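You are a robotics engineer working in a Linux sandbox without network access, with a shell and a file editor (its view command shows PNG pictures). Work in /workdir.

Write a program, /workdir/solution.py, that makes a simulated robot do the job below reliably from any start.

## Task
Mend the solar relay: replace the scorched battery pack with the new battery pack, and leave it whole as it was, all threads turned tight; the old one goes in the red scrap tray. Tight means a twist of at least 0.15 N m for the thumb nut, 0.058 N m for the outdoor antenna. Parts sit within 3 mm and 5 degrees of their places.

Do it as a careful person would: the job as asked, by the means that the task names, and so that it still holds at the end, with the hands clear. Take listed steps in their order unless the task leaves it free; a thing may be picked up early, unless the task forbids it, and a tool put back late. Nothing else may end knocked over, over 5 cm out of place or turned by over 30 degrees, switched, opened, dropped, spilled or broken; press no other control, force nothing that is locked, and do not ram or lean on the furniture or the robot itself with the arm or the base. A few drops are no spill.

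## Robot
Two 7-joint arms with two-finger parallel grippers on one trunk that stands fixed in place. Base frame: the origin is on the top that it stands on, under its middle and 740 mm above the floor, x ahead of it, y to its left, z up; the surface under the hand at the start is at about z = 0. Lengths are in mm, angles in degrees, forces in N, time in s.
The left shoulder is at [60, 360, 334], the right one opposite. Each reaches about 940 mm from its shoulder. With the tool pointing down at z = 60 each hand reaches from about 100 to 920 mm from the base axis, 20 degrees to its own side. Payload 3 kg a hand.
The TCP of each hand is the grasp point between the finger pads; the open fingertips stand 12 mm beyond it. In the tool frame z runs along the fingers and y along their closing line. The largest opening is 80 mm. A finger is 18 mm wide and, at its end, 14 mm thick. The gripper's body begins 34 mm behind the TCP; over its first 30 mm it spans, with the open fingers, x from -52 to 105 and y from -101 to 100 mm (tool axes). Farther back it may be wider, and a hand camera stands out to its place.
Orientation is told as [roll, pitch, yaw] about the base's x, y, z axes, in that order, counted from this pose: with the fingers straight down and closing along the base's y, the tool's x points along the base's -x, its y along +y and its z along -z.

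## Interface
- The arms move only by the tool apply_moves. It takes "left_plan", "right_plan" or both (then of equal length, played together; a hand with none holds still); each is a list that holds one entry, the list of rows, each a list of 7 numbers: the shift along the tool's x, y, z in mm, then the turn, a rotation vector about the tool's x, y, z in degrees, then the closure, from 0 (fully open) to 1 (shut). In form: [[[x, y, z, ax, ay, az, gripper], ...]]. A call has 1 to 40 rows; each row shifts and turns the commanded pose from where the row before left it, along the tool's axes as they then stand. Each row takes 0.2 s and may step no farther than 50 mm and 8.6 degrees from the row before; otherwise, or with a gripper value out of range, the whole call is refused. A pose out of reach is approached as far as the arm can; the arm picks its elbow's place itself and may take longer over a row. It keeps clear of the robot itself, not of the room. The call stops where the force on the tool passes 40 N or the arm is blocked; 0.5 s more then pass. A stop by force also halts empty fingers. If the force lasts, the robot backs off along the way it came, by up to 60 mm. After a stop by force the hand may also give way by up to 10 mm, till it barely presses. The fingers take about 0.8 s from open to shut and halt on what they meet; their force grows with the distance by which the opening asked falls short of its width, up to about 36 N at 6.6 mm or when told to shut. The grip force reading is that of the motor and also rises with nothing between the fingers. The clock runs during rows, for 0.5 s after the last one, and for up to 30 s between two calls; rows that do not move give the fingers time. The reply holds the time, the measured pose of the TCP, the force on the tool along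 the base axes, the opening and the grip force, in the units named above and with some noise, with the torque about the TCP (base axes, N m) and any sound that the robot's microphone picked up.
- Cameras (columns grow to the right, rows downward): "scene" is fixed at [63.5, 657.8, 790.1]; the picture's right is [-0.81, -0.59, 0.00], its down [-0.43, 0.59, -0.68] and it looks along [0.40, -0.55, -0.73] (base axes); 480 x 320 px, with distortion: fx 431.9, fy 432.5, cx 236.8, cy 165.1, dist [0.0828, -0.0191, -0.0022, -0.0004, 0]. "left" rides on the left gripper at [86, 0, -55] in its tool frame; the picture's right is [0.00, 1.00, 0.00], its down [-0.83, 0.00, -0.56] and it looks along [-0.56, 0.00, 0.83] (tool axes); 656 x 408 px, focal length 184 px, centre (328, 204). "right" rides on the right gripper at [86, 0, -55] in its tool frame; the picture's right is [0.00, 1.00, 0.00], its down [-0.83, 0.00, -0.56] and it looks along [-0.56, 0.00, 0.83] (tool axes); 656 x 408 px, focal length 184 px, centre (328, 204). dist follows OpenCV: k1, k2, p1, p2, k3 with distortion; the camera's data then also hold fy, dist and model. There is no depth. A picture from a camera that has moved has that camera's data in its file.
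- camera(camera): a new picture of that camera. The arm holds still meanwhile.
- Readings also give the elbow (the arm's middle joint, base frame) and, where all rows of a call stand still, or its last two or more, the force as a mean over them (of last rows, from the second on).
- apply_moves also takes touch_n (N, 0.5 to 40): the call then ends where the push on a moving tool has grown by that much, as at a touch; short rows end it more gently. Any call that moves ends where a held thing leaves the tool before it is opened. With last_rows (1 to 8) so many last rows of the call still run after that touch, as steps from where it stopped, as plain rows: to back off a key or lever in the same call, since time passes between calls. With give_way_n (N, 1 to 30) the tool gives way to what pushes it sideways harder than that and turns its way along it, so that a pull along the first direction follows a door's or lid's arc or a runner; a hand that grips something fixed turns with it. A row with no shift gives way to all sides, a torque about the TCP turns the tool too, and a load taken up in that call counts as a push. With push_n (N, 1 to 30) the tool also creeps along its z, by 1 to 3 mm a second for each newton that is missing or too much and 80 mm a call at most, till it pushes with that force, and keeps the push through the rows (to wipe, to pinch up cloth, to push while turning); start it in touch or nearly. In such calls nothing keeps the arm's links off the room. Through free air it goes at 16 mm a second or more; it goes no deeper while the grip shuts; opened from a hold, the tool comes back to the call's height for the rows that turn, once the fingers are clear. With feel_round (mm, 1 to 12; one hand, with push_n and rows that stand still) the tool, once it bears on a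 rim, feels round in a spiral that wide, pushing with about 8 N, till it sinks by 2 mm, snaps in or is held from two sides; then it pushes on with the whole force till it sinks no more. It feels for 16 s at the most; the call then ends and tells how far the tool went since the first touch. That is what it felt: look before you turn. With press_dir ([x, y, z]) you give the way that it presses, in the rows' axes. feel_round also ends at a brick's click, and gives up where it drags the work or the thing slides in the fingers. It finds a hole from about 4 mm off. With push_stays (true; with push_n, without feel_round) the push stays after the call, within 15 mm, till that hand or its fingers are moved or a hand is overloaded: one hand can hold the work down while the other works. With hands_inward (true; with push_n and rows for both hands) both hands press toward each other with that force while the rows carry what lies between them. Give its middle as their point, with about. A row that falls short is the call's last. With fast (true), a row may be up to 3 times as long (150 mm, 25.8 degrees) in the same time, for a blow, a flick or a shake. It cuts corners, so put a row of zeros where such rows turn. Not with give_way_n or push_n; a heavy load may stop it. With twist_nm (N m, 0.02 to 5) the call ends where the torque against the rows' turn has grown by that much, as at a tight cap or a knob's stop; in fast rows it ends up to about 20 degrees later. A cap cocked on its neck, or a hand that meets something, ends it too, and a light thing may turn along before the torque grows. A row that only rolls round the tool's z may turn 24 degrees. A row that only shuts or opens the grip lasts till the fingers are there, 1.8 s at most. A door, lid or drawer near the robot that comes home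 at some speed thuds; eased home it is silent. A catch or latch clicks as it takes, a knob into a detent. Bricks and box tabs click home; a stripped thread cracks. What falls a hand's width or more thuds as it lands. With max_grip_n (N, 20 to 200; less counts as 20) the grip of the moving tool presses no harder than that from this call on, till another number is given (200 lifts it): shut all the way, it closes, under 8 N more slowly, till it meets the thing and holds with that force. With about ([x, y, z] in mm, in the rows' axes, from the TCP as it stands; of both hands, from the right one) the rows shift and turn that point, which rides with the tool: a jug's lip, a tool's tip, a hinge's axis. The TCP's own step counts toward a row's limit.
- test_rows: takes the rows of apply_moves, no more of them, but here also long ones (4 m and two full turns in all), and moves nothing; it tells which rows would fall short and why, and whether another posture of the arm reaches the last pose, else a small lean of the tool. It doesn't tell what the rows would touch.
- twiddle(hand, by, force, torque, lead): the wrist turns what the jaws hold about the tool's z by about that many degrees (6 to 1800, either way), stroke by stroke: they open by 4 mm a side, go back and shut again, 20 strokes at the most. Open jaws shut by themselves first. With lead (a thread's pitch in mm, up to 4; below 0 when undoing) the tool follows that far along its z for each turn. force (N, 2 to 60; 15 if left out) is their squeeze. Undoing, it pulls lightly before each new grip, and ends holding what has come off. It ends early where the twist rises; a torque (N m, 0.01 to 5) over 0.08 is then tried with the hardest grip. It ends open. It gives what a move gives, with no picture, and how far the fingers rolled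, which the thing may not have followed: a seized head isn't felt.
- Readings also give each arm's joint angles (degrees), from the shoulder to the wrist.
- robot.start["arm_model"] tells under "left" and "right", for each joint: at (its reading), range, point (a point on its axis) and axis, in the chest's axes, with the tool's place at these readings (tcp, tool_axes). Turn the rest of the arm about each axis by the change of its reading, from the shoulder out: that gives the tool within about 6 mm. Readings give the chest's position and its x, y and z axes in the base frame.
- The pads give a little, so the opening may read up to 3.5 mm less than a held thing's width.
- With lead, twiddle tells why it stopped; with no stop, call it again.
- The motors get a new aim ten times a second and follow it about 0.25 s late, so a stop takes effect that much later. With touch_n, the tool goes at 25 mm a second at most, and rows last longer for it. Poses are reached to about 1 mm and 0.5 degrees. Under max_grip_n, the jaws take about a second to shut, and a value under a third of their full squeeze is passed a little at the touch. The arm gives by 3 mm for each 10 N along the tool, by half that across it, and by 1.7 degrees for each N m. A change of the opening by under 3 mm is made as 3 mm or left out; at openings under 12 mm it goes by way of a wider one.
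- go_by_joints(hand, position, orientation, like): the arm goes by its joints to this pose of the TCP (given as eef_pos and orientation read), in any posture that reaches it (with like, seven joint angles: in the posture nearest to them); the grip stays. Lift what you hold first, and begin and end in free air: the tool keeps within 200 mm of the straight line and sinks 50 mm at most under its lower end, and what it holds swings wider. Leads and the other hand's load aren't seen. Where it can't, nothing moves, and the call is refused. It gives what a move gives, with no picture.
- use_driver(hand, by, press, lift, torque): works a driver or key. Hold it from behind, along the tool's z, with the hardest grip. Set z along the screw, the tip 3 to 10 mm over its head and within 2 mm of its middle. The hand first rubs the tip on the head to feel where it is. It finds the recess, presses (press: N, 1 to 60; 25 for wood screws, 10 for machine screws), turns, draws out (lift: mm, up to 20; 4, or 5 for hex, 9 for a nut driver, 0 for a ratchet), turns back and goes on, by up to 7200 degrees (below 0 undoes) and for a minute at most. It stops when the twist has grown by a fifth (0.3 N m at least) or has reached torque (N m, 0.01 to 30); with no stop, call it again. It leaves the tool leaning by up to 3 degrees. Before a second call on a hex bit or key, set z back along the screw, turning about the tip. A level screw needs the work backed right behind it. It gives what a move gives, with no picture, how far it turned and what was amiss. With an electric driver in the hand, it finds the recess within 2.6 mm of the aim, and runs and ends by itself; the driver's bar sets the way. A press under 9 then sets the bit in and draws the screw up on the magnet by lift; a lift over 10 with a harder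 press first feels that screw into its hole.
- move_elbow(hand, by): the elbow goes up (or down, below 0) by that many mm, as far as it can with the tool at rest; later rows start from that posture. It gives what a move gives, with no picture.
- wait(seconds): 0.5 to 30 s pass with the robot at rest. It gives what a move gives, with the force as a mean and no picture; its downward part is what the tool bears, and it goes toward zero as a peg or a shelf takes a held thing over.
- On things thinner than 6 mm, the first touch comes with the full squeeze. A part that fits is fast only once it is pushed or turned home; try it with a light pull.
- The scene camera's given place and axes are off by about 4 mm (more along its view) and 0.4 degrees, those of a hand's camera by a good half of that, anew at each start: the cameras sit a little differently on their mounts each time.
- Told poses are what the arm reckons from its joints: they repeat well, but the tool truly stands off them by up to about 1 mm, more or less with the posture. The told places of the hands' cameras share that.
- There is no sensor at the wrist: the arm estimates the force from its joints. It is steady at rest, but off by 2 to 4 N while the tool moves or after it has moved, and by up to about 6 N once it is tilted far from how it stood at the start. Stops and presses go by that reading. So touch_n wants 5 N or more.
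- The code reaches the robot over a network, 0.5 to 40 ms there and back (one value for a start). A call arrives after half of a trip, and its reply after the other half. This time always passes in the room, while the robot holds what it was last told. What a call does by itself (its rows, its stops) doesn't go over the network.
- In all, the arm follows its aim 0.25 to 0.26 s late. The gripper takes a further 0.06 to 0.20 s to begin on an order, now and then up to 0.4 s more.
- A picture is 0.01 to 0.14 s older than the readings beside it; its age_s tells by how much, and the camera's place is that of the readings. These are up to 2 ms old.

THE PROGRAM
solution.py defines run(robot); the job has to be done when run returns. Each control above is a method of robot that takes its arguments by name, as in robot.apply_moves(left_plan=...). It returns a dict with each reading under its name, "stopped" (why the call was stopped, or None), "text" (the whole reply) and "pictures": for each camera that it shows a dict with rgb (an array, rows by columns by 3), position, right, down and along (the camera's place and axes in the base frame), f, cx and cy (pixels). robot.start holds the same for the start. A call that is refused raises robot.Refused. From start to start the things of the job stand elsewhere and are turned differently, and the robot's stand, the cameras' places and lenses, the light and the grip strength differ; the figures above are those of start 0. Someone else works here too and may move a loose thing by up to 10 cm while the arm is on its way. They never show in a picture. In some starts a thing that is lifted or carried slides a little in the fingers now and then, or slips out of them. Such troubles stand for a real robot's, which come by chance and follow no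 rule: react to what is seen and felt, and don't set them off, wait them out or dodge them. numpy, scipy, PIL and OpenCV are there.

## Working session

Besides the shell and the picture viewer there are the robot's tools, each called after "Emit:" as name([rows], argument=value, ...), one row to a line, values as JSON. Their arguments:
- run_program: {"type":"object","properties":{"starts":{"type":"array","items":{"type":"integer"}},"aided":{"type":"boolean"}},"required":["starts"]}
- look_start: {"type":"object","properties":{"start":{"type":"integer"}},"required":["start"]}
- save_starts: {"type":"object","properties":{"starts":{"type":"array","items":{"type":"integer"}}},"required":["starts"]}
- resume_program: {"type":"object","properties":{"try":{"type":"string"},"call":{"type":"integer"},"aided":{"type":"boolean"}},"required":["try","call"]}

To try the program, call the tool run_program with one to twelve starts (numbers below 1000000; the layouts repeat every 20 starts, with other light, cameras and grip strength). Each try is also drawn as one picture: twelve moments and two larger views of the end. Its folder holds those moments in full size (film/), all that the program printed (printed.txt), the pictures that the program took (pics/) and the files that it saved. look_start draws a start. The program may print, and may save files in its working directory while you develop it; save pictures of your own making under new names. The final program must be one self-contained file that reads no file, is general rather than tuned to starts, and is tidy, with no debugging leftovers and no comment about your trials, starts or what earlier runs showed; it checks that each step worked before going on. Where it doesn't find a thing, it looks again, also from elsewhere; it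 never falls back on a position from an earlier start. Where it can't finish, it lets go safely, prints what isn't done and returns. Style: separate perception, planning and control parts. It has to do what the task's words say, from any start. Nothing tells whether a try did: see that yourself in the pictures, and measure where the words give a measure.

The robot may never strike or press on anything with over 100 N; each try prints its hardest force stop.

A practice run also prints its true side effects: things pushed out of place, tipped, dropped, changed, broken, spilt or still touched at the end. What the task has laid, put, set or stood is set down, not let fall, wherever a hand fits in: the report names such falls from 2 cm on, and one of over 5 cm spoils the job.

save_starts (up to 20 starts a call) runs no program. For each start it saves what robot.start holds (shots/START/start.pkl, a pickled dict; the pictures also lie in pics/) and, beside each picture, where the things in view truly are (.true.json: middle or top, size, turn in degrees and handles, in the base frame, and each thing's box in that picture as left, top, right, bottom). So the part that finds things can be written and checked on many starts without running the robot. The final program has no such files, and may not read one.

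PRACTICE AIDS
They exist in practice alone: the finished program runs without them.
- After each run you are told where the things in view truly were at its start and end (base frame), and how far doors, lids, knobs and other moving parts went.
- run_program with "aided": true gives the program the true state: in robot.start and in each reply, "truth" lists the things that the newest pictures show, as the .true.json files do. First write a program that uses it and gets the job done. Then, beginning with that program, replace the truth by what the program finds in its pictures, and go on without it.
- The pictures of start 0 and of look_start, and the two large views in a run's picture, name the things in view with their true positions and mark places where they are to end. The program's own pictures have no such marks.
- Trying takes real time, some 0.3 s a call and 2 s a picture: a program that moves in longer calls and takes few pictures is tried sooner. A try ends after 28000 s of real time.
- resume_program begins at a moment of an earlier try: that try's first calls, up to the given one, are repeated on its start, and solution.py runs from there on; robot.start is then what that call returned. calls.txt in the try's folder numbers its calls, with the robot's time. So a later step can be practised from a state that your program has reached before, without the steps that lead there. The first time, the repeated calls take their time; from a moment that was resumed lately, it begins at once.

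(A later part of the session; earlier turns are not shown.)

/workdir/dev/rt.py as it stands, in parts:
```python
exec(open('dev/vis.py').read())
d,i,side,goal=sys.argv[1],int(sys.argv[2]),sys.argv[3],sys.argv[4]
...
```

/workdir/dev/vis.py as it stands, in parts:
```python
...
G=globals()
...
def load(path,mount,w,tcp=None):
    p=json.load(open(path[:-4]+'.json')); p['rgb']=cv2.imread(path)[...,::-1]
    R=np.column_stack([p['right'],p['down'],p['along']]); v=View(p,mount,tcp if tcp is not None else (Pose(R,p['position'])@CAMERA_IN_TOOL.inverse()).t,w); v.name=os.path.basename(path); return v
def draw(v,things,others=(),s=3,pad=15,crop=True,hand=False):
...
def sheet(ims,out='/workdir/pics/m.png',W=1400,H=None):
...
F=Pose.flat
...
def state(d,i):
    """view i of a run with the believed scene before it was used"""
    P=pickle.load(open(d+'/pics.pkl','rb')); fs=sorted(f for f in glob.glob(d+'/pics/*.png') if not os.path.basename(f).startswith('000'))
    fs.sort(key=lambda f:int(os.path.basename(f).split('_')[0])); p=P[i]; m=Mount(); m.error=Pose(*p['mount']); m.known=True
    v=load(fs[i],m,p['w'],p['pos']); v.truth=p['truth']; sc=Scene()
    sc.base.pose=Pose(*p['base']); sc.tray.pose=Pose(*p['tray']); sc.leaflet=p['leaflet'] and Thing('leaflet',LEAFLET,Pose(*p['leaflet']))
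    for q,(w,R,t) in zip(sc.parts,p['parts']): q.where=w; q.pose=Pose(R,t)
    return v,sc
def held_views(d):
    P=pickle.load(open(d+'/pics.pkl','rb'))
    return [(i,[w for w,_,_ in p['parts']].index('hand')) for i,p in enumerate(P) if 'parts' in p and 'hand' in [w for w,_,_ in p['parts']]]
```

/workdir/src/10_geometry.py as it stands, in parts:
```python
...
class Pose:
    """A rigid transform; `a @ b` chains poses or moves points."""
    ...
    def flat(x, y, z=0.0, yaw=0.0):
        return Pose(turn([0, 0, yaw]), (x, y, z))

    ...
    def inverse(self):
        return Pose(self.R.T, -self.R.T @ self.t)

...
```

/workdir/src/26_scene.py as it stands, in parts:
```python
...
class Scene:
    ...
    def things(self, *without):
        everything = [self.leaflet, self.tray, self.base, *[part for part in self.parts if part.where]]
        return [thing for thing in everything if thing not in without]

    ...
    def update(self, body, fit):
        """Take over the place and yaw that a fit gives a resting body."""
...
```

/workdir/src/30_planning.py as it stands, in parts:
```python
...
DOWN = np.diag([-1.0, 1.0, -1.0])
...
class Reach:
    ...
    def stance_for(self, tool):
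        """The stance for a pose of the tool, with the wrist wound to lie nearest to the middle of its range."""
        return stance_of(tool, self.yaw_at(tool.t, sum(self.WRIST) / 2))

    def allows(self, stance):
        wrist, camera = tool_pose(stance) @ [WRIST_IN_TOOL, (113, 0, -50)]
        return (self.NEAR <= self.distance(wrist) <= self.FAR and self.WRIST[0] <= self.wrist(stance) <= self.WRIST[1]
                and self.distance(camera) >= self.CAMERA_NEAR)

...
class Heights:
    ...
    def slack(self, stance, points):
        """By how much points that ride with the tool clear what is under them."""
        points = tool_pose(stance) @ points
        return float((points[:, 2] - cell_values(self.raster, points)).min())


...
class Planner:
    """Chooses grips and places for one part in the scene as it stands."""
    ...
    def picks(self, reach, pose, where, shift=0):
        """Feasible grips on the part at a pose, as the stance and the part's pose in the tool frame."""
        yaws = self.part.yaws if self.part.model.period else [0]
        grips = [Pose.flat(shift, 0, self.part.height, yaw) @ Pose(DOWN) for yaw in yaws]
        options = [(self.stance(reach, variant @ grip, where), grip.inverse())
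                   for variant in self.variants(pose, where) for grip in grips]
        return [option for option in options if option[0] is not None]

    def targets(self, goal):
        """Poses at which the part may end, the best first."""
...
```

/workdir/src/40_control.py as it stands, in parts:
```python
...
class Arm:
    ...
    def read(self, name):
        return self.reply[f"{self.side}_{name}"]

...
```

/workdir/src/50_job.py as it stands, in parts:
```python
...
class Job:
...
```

```bash
cd /workdir && cat > /tmp/v.py <<'EOF'
exec(open('dev/vis.py').read())
ims=[]
for d in ['runs/030_start3','runs/030_start7','runs/030_start18','runs/030_start4','runs/026_start15']:
    k=0
    for i,j in held_views(d):
        if j in (1,2,5,6):
            v,sc=state(d,i); p=sc.parts[j]
            nom=Pose.flat(0,0,p.height)@Pose(DOWN); p.pose=v.hand.pose@nom.inverse()
            k+=1
            if k>5 or (k<3 and d!='runs/026_start15' and d!='runs/030_start7'): continue
            im=draw(v,[p],sc.things(p),s=5,pad=10); ims.append(cv2.putText(im,f'{d[-2:]} {i}',(2,14),0,.5,(255,255,0),1))
sheet(ims)
EOF
python3 /tmp/v.py; grep -A12 "4 cover table" runs/030_start15/log.txt | cut -c1-220 | tail -6
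```

```text
#174 pic 27
   follow cover q 0.62 e 0.67 n 171 moved [0.2, -0.4, 0.0] 0.1 tilt 0.0 ERR [0.6, -0.8, 0.5] -0.3 tilt 0
#175 ap r 293.6 317.9 29.6 81.2 | 0.0 -0.2 10.5 F 1.87 -1.43 1.79 T -0.01 w 13.8 J 4 48
#176 ap r 295.5 318.0 29.7 158.4 | 0.0 -0.2 10.5 F 2.8 0.2 -0.2 T -0.15 w 0.0 J 5 47 stopped in row 8 (right hand): the held thing left the tool; the commanded pose is now the measured one
LOST cover
#177 ap r 296.6 318.0 29.8 158.4 | 0.0 -0.2 10.5 F 2.91 0.24 0.02 T -0.15 w 32.0 J 5 47
```

View /workdir/pics/m.png

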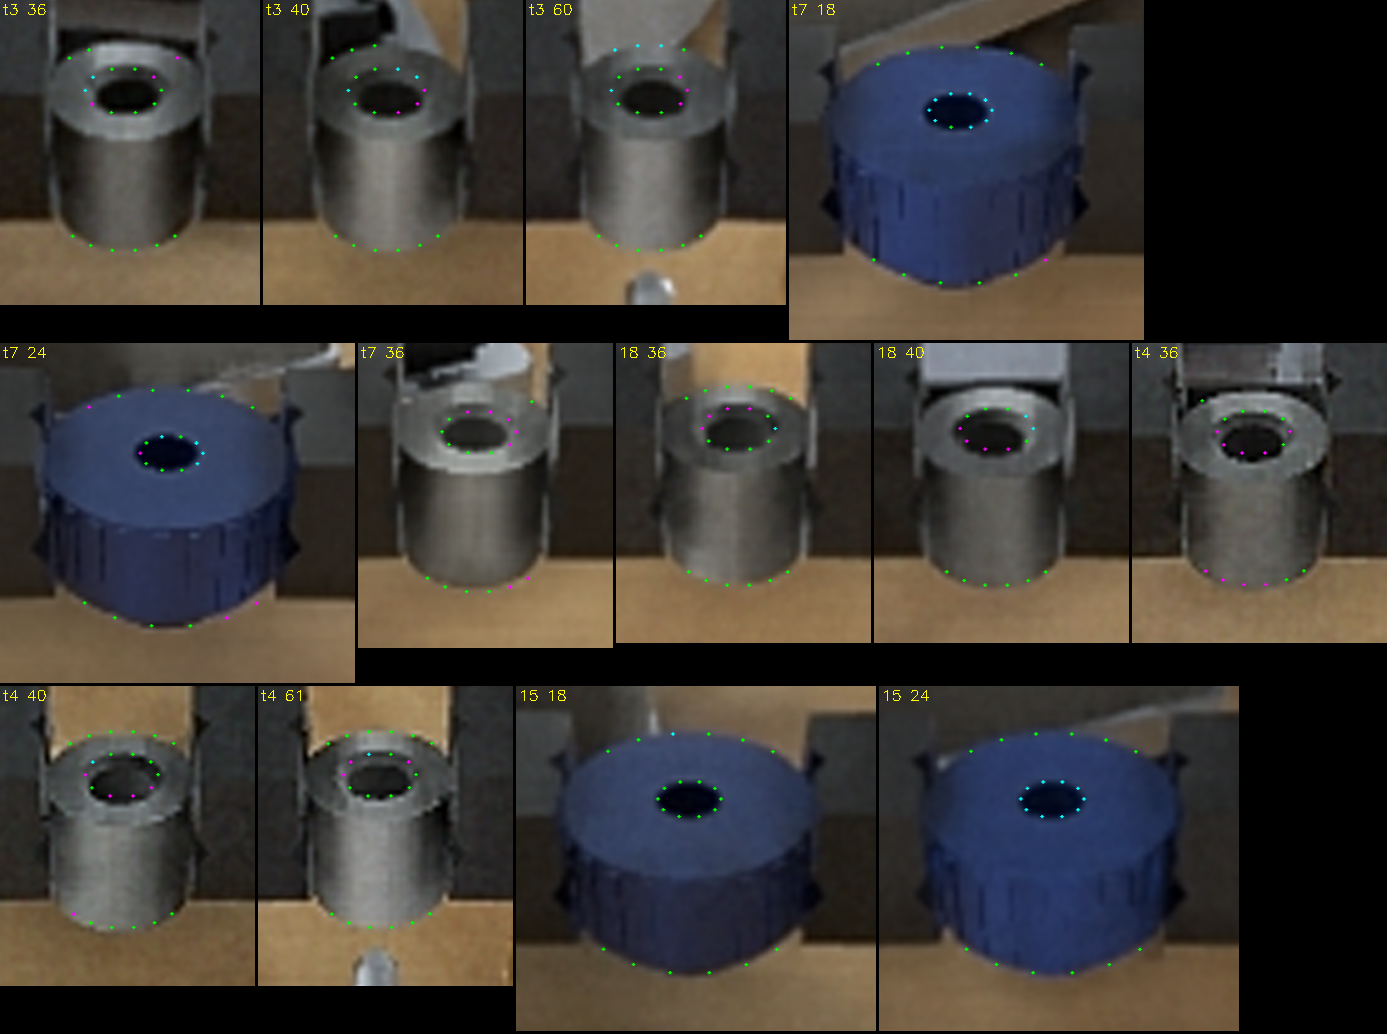

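```bash
cd /workdir && ls -d runs/*start40 runs/*start0; for s in 4 9; do echo == $s; grep -v '^#' runs/030_start$s/log.txt | tail -22 | cut -c1-150;  done; grep -n -i "slid\|slip" runs/*start40/*.txt | head
```

```text
runs/002_start0
runs/003_start0
runs/004_start0
runs/005_start0
runs/006_start0
runs/007_start0
runs/008_start0
runs/009_start0
runs/010_start0
runs/011_start0
runs/012_start0
runs/013_start0
runs/014_start0
runs/014_start40
runs/015_start0
runs/016_start0
runs/017_start0
runs/018_start0
runs/019_start0
runs/022_start0
== 4
   follow cover q 0.86 e 0.95 n 212 moved [-0.2, 0.0, 0.0] -0.1 tilt 0.0 ERR [-0.2, 0.4, 0.5] -0.1 tilt 0
   follow cover q 0.86 e 0.92 n 179 moved [-0.2, -0.2, -0.0] 0.1 tilt 0.0 ERR [-0.4, 0.2, 0.5] -0.0 tilt 0
   held cover q 0.82 e 0.85 n 165 moved [-0.0, -0.1, -0.0] -0.1 tilt 0.1 ERR [-0.4, -0.1, -0.2] -0.0 tilt 0
   in hand [0.1, 0.1, 71.0] [-89.8, 0.0, 0.1]
   follow relay q 0.88 e 0.91 n 112 moved [-0.6, 0.3, -0.0] 0.0 tilt 0.0 ERR [-0.5, 1.0, -0.0] 0.2 tilt 0
   touch True -0.01 [0.3, -0.1, -0.0]
   follow cover q 0.81 e 0.86 n 188 moved [0.1, 0.2, 0.0] 0.4 tilt 0.0 ERR [-0.4, 0.1, 0.5] 0.5 tilt 0
   seated cover q 0.79 e 0.83 n 154 moved [0.1, -0.1, 0.0] -0.0 tilt 0.1 ERR [-0.3, -0.0, 0.5] 0.5 tilt 0
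===== 16 thumb nut relay call 416 t 560
   follow thumb nut q 0.52 e 0.71 n 34 moved [-0.2, -0.1, -0.0] -20.5 tilt 0.0 ERR [0.5, 0.1, -0.0] - tilt 0
   follow thumb nut q 0.57 e 0.78 n 32 moved [0.4, -0.5, -0.0] -16.5 tilt 0.0 ERR [0.9, -0.4, -0.0] - tilt 0
   held thumb nut q 0.88 e 1.0 n 23 moved [-0.1, -0.1, -0.2] 0.0 tilt 0.2 ERR [0.3, 0.1, 0.2] - tilt 0
   in hand [-0.1, 0.1, 14.7] [0.0, 0.1, 0.0]
   follow cover q 0.72 e 0.76 n 147 moved [0.4, -0.3, -0.0] -0.0 tilt 0.0 ERR [0.0, -0.2, 0.5] 0.5 tilt 0
   touch True -0.48 [-0.0, 0.1, 5.5]
   follow cover q 0.72 e 0.8 n 142 moved [-0.1, 1.0, -0.0] 0.2 tilt 0.0 ERR [-0.1, -0.2, 0.5] -0.3 tilt 0
   follow cover q 0.78 e 0.86 n 123 moved [0.1, 0.4, 0.0] 0.4 tilt 0.0 ERR [0.0, 0.2, 0.5] 0.1 tilt 0
  weak relay 0.1
   follow cover q 0.79 e 0.83 n 216 moved [9.5, -1.9, -0.0] 2.1 tilt 0.0 ERR [0.5, 0.3, 0.5] 0.1 tilt 0
   seated thumb nut q 0.76 e 0.95 n 37 moved [-0.2, -0.1, -0.5] 6.4 tilt 1.1 ERR [0.1, 0.3, -0.5] - tilt 0
===== 17 thumb nut relay call 453 t 719
TROUBLE there is no way to move the thumb nut
== 9
   follow old pack q 0.27 e 0.57 n 83 moved [0.5, -1.6, 0.0] -0.2 tilt 0.0 ERR [-0.9, -0.6, 0.0] -0.2 tilt 0
  weak old pack 0.2
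   follow old pack q 0.2 e 0.79 n 82 moved [0.6, -2.6, 0.0] -0.6 tilt 0.0 ERR [-0.8, -1.5, 0.0] -0.3 tilt 0
   follow old pack q 0.57 e 0.84 n 80 moved [1.2, -1.7, -0.0] 0.1 tilt 0.0 ERR [-0.3, -0.6, -0.0] 0.4 tilt 0
RETRY old pack
===== 10 new pack relay call 271 t 402
   way refused
  other way 0.44
   follow new pack q 0.78 e 0.93 n 142 moved [-1.1, -0.6, 0.0] 0.3 tilt 0.0 ERR [-0.3, -0.1, 0.0] -0.2 tilt 0
RETRY new pack
  other way 0.43
   follow new pack q 0.78 e 0.91 n 142 moved [0.1, -0.0, 0.0] -0.0 tilt 0.0 ERR [-0.2, -0.1, 0.0] -0.2 tilt 0
RETRY new pack
  other way 0.43
   follow new pack q 0.75 e 0.91 n 142 moved [0.0, -0.0, 0.0] 0.2 tilt 0.0 ERR [-0.2, -0.1, 0.0] -0.0 tilt 0
RETRY new pack
   way refused
   way refused
   way refused
   way refused
   way refused
TROUBLE the left arm has no clear way
```

```bash
cd /workdir && awk '/===== 16/,0' runs/030_start4/log.txt | grep '^#' | cut -c1-230 | head -60
```

```text
#417 test 
#418 ap r 562.6 236.9 -75.9 59.7 | -0.2 0.1 105.1 F 0.2 0.4 1.6 T 0.05 w 32.0 J 23 -30
#419 pic 75
#420 ap r 563.5 236.8 -75.9 59.5 | -0.2 0.1 105.2 F 0.2 0.5 1.6 T 0.04 w 32.0 J 23 -30
#421 ap r 565.8 236.8 -75.8 14.3 | -0.2 0.0 105.2 F 1.3 1.1 2.7 T 0.02 w 32.0 J 0 -14 touch=7
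#422 pic 76
#423 ap r 566.8 236.8 -75.8 14.3 | -0.2 0.0 105.2 F 1.33 1.12 2.72 T 0.02 w 24.6 J 0 -14
#424 test 
#425 ap r 570.3 197.4 106.2 101.9 | -0.2 0.1 -179.6 F 0.7 -0.5 2.1 T 0.11 w 24.6 J 41 -87
#426 pic 77
#427 ap r 571.4 197.8 106.1 96.6 | -0.2 0.2 -179.7 F 1.3 0.0 0.6 T -0.02 w 24.6 J 40 -86
#428 ap r 573.4 197.8 106.3 87.2 | -0.2 0.1 -179.7 F 0.5 0.1 1.7 T -0.1 w 24.6 J 38 -85 touch=5 stopped in row 7 (right hand): TOUCH
#429 ap r 575.9 197.9 106.6 87.1 | -0.2 0.1 100.7 F -0.7 -1.3 0.9 T -0.25 w 24.6 J 25 -14
#430 ap r 577.3 197.9 106.6 87.0 | -0.2 0.1 100.7 F -0.7 -1.27 1.12 T -0.24 w 32.4 J 25 -14
#431 pic 78
#432 ap r 578.3 197.8 107.6 87.2 | -0.2 0.1 100.8 F -0.9 -0.9 1.5 T -0.22 w 32.4 J 25 -14
#433 ap r 579.5 197.9 107.4 88.1 | -0.2 0.1 100.7 F -0.87 -0.65 2.47 T -0.14 w 24.6 J 25 -14
#434 ap r 581.6 199.0 106.2 88.1 | -0.1 0.0 -23.5 F 2.7 -4.4 6.2 T -0.04 w 24.6 J 4 99 twist=0.22
#435 ap r 582.9 199.0 106.0 87.9 | -0.1 0.0 -23.3 F -1.12 -0.54 1.93 T -0.04 w 32.4 J 4 99
#436 ap r 586.0 197.9 107.5 87.6 | 0.3 0.1 -98.8 F -0.2 -0.9 1.2 T -0.19 w 32.4 J 53 -155
#437 ap r 587.0 198.2 107.5 87.5 | 0.2 0.1 -99.4 F 0.96 -1.06 0.98 T -0.03 w 23.8 J 53 -155
#438 ap r 590.1 196.5 107.5 86.8 | 0.0 0.2 -23.6 F -3.5 -0.3 0.9 T -0.1 w 23.8 J 5 100 twist=0.22
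#439 ap r 591.0 198.1 106.8 86.9 | 0.0 0.2 -23.4 F -1.67 -0.63 0.64 T -0.01 w 32.0 J 5 99
#440 ap r 594.1 197.2 107.3 86.9 | 0.2 0.2 -99.0 F 0.5 0.0 1.0 T -0.23 w 32.0 J 53 -154
#441 ap r 595.0 197.4 107.3 86.9 | 0.2 0.2 -99.5 F 0.37 -0.67 1.13 T -0.21 w 24.6 J 53 -154
#442 ap r 599.3 197.4 106.6 86.3 | 0.1 0.0 61.2 F -1.2 0.0 1.8 T -0.14 w 24.6 J 20 23 twist=0.22 stopped in row 10 (right hand): the torque grew by the amount asked; the commanded pose is now the measured one
#443 ap r 600.7 197.4 106.6 86.2 | 0.1 0.0 61.2 F -0.55 0.03 1.69 T -0.17 w 32.4 J 20 23
#444 pic 79
#445 ap r 601.9 197.0 106.4 86.7 | -0.1 0.2 119.0 F 0.0 -0.4 1.8 T -0.13 w 32.4 J 30 -28
#446 ap r 603.0 196.9 107.9 82.9 | -0.1 0.1 118.5 F -0.2 0.2 1.6 T -0.02 w 32.4 J 30 -27
#447 tw r 657.6 198.9 107.0 80.8 | -0.1 0.6 -61.6 F -0.27 -0.81 -0.29 T -0.03 w 38.2 J -26 118 by=900 force=15 torqu=0.2 lead=1.0 fingers rolled: 900.0 strokes: 6
#448 tw r 714.3 201.1 107.9 81.2 | -0.3 0.0 120.4 F -0.82 -1.26 1.02 T 0.03 w 39.0 J 14 -39 by=900 force=15 torqu=0.2 lead=1.0 fingers rolled: 594.0 strokes: 6 stopped: the twist at the wrist rose to the torque asked for
#449 ap r 715.5 201.3 108.0 81.3 | -0.3 0.1 120.4 F -0.37 -1.03 1.2 T 0.0 w 23.8 J 14 -39
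#450 ap r 716.8 201.3 107.9 81.2 | -0.1 0.1 112.8 F 0.6 -2.0 2.5 T 0.22 w 23.8 J 13 -32
#451 ap r 717.7 201.1 108.0 81.1 | -0.4 0.1 112.4 F 1.18 -1.16 1.4 T -0.08 w 32.0 J 12 -31
#452 ap r 719.0 201.3 107.5 107.2 | -0.4 0.1 112.4 F 1.9 -1.0 -0.4 T -0.11 w 32.0 J 14 -33
#453 pic 80
```

```bash
cd /workdir && cat >> dev/vis.py <<'EOF'
import io,zlib,base64
class _Un(pickle.Unpickler):
    def persistent_load(s,k): return G.get(k)
def step(d,i):
    j=Job.__new__(Job); j.__dict__.update(_Un(io.BytesIO(zlib.decompress(base64.b64decode(pickle.load(open(f'{d}/step{i}.pkl','rb'))[2])))).load()); return j
EOF
cat > /tmp/v.py <<'EOF'
exec(open('dev/vis.py').read())
j=step('runs/030_start4',17); sc=j.scene; p=sc.parts[1]
print([(q.name,q.where,q.pose.t) for q in sc.parts])
pl=Planner(sc,p); pk=pl.picks(j.main.reach,p.pose,'table'); print(len(pk)); t=pl.targets('relay')[0]; print(t.t)
r=j.main.reach
for y in range(0,360,15):
    s=r.stance_for(t@F(0,0,14.5,y)@Pose(DOWN)); print(round(s[3]),r.allows(s),round(pl.round_relay.slack(s,pl.points['relay'])),end='; ')
EOF
python3 /tmp/v.py; awk '/===== 10/,0' runs/030_start9/log.txt | grep '^#' | cut -c1-230 | head -32
```

```text
[('antenna', 'table', array([283.7, -12. ,   0. ])), ('thumb nut', 'table', array([316.8,  68. ,   0. ])), ('thumb nut', 'relay', array([201.2, 108.4,  67. ])), ('cover', 'relay', array([185.5,  67.3,  10. ])), ('board', 'relay', array([185.5,  67.3,  48. ])), ('sleeve', 'relay', array([169.8,  26.2,  34. ])), ('sleeve', 'relay', array([201.2, 108.4,  34. ])), ('clamp', 'relay', array([185.5,  67.3,  30. ])), ('old pack', 'tray', array([512.2, -94.6,   4. ])), ('new pack', 'relay', array([185.5,  67.3,  10. ]))]
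0
[169.8  26.2  67. ]
249 True 70; 264 True 70; 279 False 70; 294 False 70; -51 False 70; -36 False 70; -21 True 70; -6 True -776; 9 True -776; 24 True -776; 39 True 70; 54 True 70; 69 True 70; 84 True 70; 99 True 70; 114 True 70; 129 True 70; 144 True 28; 159 True 28; 174 True 28; 189 True 70; 204 True 70; 219 True 70; 234 True 70; #272 test left hand would fall short: row 17 (row 17: joint 4 at its end (1 is at the shoulder); short by 4.0 mm and 0.0 degrees; another posture of the arm reaches the last pose)
#273 test 
#274 ap l 410.5 197.3 105.2 70.8 | -0.1 0.0 -110.5 F 1.8 -0.8 0.8 T 0.04 w 54.6 J -87 -33
#275 pic 52
#276 ap l 411.5 196.0 105.1 70.8 | -0.1 0.0 -110.5 F 2.0 -0.5 1.0 T 0.02 w 54.6 J -87 -32
#277 ap l 412.2 196.0 105.1 70.8 | -0.1 0.0 -110.5 F 2.0 -0.5 0.9 T 0.02 w 54.6 J -87 -32 touch=7 left hand out of reach, approached as far as the arm can: row 1 (row 1: the arm would meet the robot's body; short by 4.0 mm and 0.0
#278 test 
#279 ap l 414.9 197.1 104.3 71.1 | 0.2 -0.1 -110.0 F 0.3 -0.8 -0.2 T -0.01 w 54.6 J -87 -32
#280 pic 53
#281 ap l 415.9 197.2 104.4 71.1 | 0.2 -0.1 -110.0 F 0.4 -0.9 -0.2 T 0.0 w 54.6 J -87 -32
#282 ap l 416.6 197.1 104.4 70.3 | 0.2 -0.1 -110.0 F 0.9 -0.5 -1.0 T 0.09 w 54.6 J -89 -35 touch=7 left hand out of reach, approached as far as the arm can: row 1 (row 1: the arm would meet the robot's body; short by 4.0 mm and 0.
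#283 test 
#284 ap l 419.3 196.9 105.2 71.7 | -0.2 0.1 -109.9 F -0.1 -0.5 0.8 T 0.13 w 54.6 J -85 -31
#285 pic 54
#286 ap l 420.3 196.8 105.2 71.7 | -0.2 0.1 -109.9 F -0.1 -0.5 0.8 T 0.13 w 54.6 J -85 -31
#287 ap l 421.0 196.6 104.9 70.6 | -0.2 0.1 -109.9 F -0.5 -0.9 1.4 T 0.05 w 54.6 J -87 -33 touch=7 left hand out of reach, approached as far as the arm can: row 1 (row 1: the arm would meet the robot's body; short by 4.0 mm and 0.
#288 test left hand would fall short: row 5 (row 5: the arm would meet the robot's body; short by 4.0 mm and 0.0 degrees; another posture of the arm reaches the last pose)
#289 test left hand would fall short: row 6 (row 6: the arm would meet the robot's body; short by 4.0 mm and 0.0 degrees; another posture of the arm reaches the last pose)
#290 test left hand would fall short: row 6 (row 6: the arm would meet the robot's body; short by 4.0 mm and 0.0 degrees; another posture of the arm reaches the last pose)
#291 test left hand would fall short: row 13 (row 13: the arm would meet the robot's body; short by 4.0 mm and 0.0 degrees; another posture of the arm reaches the last pose)
#292 test left hand would fall short: row 25 (row 25: joint 4 at its end (1 is at the shoulder); short by 4.0 mm and 0.0 degrees; another posture of the arm reaches the last pose)
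```

```bash
cd /workdir && grep -h -B1 -A2 '^#.* mo ' runs/030_start{15,9}/log.txt | grep -v test | cut -c1-120 | head -50; ls runs/014_start40; grep -i "pack" runs/014_start40/printed.txt | head -20 | cut -c1-250
```

```text
===== 2 thumb nut table call 60 t 90
#61 mo r 91.3 219.8 -108.0 130.9 | -0.1 0.3 104.8 F 0.6 -2.0 0.6 T -0.1 w 21.4 J 36 -65 by=200 right hand out of reach, 
#63 ap r 96.1 325.5 -14.2 126.3 | -0.2 0.0 -44.5 F 1.1 -1.4 0.7 T -0.04 w 31.5 J 56 108
--
===== 3 thumb nut table call 114 t 188
#115 mo r 190.4 414.4 132.9 51.1 | 0.1 1.1 -179.9 F 2.0 -1.4 0.9 T -0.13 w 32.1 J 9 -117 by=200 right hand out of reach,
#117 ap r 197.2 313.4 73.1 126.8 | 0.1 -0.1 -37.4 F 1.0 -1.0 1.6 T -0.03 w 32.1 J -20 91
--
#13 ap r 30.5 279.0 -670.4 380.2 | 0.0 -0.1 -50.1 F 1.0 0.4 0.6 T -0.08 w 80.1 J 16 -13
#14 mo l 31.8 280.2 669.7 379.7 | 0.1 0.1 50.0 F 0.8 0.4 0.1 T -0.07 w 80.1 J -19 6 by=200 left hand out of reach, appro
#16 ap l 39.4 207.6 -121.8 300.4 | -0.2 0.0 17.1 F -0.1 0.1 1.2 T -0.07 w 80.1 J 48 84
calls.txt
film
film.png
log.txt
pics
printed.txt
solution.py
```

```bash
cd /workdir && head -60 runs/014_start40/log.txt | cut -c1-170; for s in 3 7 15 4 9 18; do grep -c "=====" runs/030_start$s/log.txt; grep -h "LOST\|snap\|NOT SEATED" runs/030_start$s/log.txt | cut -c1-100; done
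```

```text
go 1.9 [376.2, 284.9, 299.9] [0.0, 0.1, 0.0] F [1.7, 0.9, -0.5] Tz 0.0 w 80.1 0.1 J7 10.3
     T new battery pack [346.0, 285.0, 10.0] [68.0, 38.0, 20.0] -117.0 0 [0.0, 20.0]
go 5.6 [346.3, 284.8, 210.4] [-0.1, 0.1, -117.1] F [0.5, 0.8, -0.1] Tz 0.14 w 80.1 0.0 J7 -90.5
grip 7.5 [346.2, 285.1, 210.3] [-0.1, 0.1, -117.1] F [1.51, -0.11, -0.06] Tz 0.15 w 53.9 0.1 J7 -90.6
     T new battery pack [346.0, 285.0, 10.0] [68.0, 38.0, 20.0] -117.0 0 [0.0, 20.0]
go 8.2 [346.2, 285.1, 210.3] [-0.1, 0.1, -117.1] F [1.59, -0.15, -0.02] Tz 0.16 w 53.9 0.1 J7 -90.6
go 10.2 [345.9, 285.4, 60.4] [0.0, 0.0, -117.1] F [1.1, 0.5, 0.2] Tz 0.15 w 53.9 0.1 J7 -121.6
go 12.2 [345.9, 284.9, 22.7] [-0.1, 0.1, -117.1] F [1.1, 1.0, -0.2] Tz 0.06 w 53.9 0.2 J7 -152.4
grip 13.8 [345.8, 285.1, 22.7] [-0.2, 0.1, -117.0] F [1.09, 0.95, 0.71] Tz 0.08 w 37.4 34.9 J7 -152.2
go 17.5 [345.3, 285.2, 210.0] [0.0, 0.1, -117.0] F [0.1, 0.2, -2.0] Tz 0.03 w 37.4 35.5 J7 -144.6
go 19.0 [344.9, 104.4, 209.7] [0.0, 0.2, -117.1] F [2.0, 0.4, -2.1] Tz 0.02 w 37.4 34.8 J7 -121.5
   rel 23 ([0.0, 1.0, -14.0], 0)
go 20.4 [345.7, 285.6, 209.8] [-0.1, 0.2, -117.0] F [1.6, 0.2, -2.3] Tz -0.04 w 37.4 34.4 J7 -144.6
   rel 23 ([0.0, 0.0, -14.0], 0)
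go 21.7 [345.6, 105.3, 209.6] [0.0, 0.3, -117.1] F [0.9, 0.9, -1.2] Tz 0.07 w 37.2 33.9 J7 -121.6
   rel 23 ([0.0, -0.0, -18.0], 0)
go 23.2 [345.7, 285.7, 210.1] [-0.1, 0.2, -117.0] F [1.1, 1.9, -0.6] Tz -0.05 w 37.2 33.9 J7 -144.5
   rel 23 ([0.0, 0.0, -18.0], 0)
go 24.5 [345.1, 104.7, 209.8] [0.0, 0.3, -117.1] F [1.4, 0.4, -0.3] Tz -0.09 w 37.2 34.0 J7 -121.5
   rel 23 ([-0.0, 0.0, -18.0], 0)
go 25.8 [345.3, 285.5, 209.7] [0.0, 0.1, -117.0] F [0.4, 0.9, -2.5] Tz -0.01 w 37.2 33.9 J7 -144.6
   rel 23 ([-0.0, 0.0, -18.0], 0)
     T new battery pack [346.0, 286.0, 192.0] [68.0, 38.0, 20.0] -117.0 0 [182.0, 202.0]
go 27.1 [345.7, 285.6, 31.1] [0.0, 0.2, -117.0] F [1.3, 1.0, -1.3] Tz 0.0 w 37.2 33.8 J7 -162.5
go 28.4 [345.3, 285.4, 27.8] [-0.1, 0.2, -117.1] F [0.6, 1.0, 0.0] Tz 0.14 w 37.2 33.5 J7 -162.9 stopped in row 4 (left hand): the force on the tool changed by as much as
grip 29.3 [345.3, 285.4, 27.7] [-0.1, 0.2, -117.1] F [0.86, 1.1, 0.04] Tz 0.13 w 54.1 0.0 J7 -162.9
go 30.0 [345.5, 285.0, 59.7] [0.3, -0.2, -117.1] F [0.6, 1.2, -1.8] Tz -0.09 w 54.1 0.1 J7 -159.2
go 30.7 [345.6, 285.1, 59.5] [0.3, -0.1, -117.1] F [0.45, 1.36, -1.76] Tz -0.1 w 54.1 0.1 J7 -159.2
go 33.0 [345.4, 285.0, 13.5] [0.3, -0.1, -117.0] F [1.6, 1.7, 0.2] Tz 0.09 w 54.1 0.0 J7 -165.2
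grip 34.6 [345.3, 284.8, 13.6] [0.2, -0.1, -117.0] F [1.63, 1.84, 0.61] Tz 0.07 w 37.8 34.8 J7 -165.1
go 36.1 [344.9, 286.5, 209.8] [0.3, -0.2, -117.0] F [0.3, 0.7, -1.8] Tz -0.15 w 37.8 35.2 J7 -143.8
go 37.5 [345.3, 105.7, 210.1] [0.3, -0.1, -117.1] F [0.3, 1.8, -1.9] Tz 0.03 w 37.8 35.6 J7 -121.0
   rel 14 ([1.0, 0.0, -4.0], 0)
go 38.8 [345.3, 286.3, 209.9] [0.3, -0.2, -117.0] F [0.5, -0.2, -4.0] Tz -0.03 w 37.8 34.8 J7 -143.9
   rel 14 ([1.0, 1.0, -4.0], 0)
go 40.2 [345.8, 105.6, 210.3] [0.3, -0.2, -117.0] F [0.1, 2.4, -2.2] Tz 0.02 w 37.8 35.3 J7 -121.1
   rel 14 ([0.0, 0.0, -3.0], 0)
go 41.5 [345.7, 285.8, 209.5] [0.3, -0.2, -116.9] F [2.0, 0.7, -1.4] Tz 0.1 w 37.8 34.5 J7 -143.8
   rel 14 ([0.0, 1.0, -4.0], 0)
go 43.0 [345.8, 105.8, 210.0] [0.3, -0.2, -117.0] F [1.9, -0.4, -1.4] Tz 0.01 w 37.8 34.6 J7 -121.1
   rel 14 ([0.0, 0.0, -4.0], 0)
go 44.3 [345.8, 286.1, 209.6] [0.3, -0.2, -117.0] F [1.3, 0.2, -3.0] Tz 0.0 w 37.8 34.9 J7 -143.8
   rel 14 ([0.0, 1.0, -4.0], 0)
     T new battery pack [346.0, 287.0, 206.0] [68.0, 38.0, 20.0] -117.0 0 [196.0, 216.0]
go 45.8 [346.3, 285.1, 22.2] [0.2, -0.1, -117.0] F [0.8, 1.2, -1.7] Tz 0.08 w 37.8 34.9 J7 -164.7
go 47.7 [346.1, 285.3, 13.6] [0.2, -0.1, -117.0] F [-0.1, 1.3, -0.5] Tz 0.17 w 37.8 34.6 J7 -165.8 stopped in row 7 (left hand): the force on the tool changed by as much 
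grip 48.8 [346.1, 285.3, 13.6] [0.2, -0.1, -117.0] F [0.47, 1.01, -0.2] Tz 0.15 w 53.9 0.0 J7 -165.8
go 49.7 [345.9, 285.3, 60.2] [0.0, 0.0, -117.0] F [1.2, 0.9, -0.9] Tz -0.02 w 53.9 0.1 J7 -158.4
12
#305 ap r 431.8 186.1 126.1 33.3 | -0.2 0.4 108.0 F -0.5 -0.3 2.9 T -0.08 w 37.4 J 8 -24 touch=22 he
   snap  snap
6
5
LOST cover
17
#337 ap r 457.9 175.9 67.1 33.3 | 0.1 -0.1 60.3 F 0.7 -2.9 2.1 T 0.01 w 37.4 J 19 37 touch=22 heard:
   snap  snap
10
7
```

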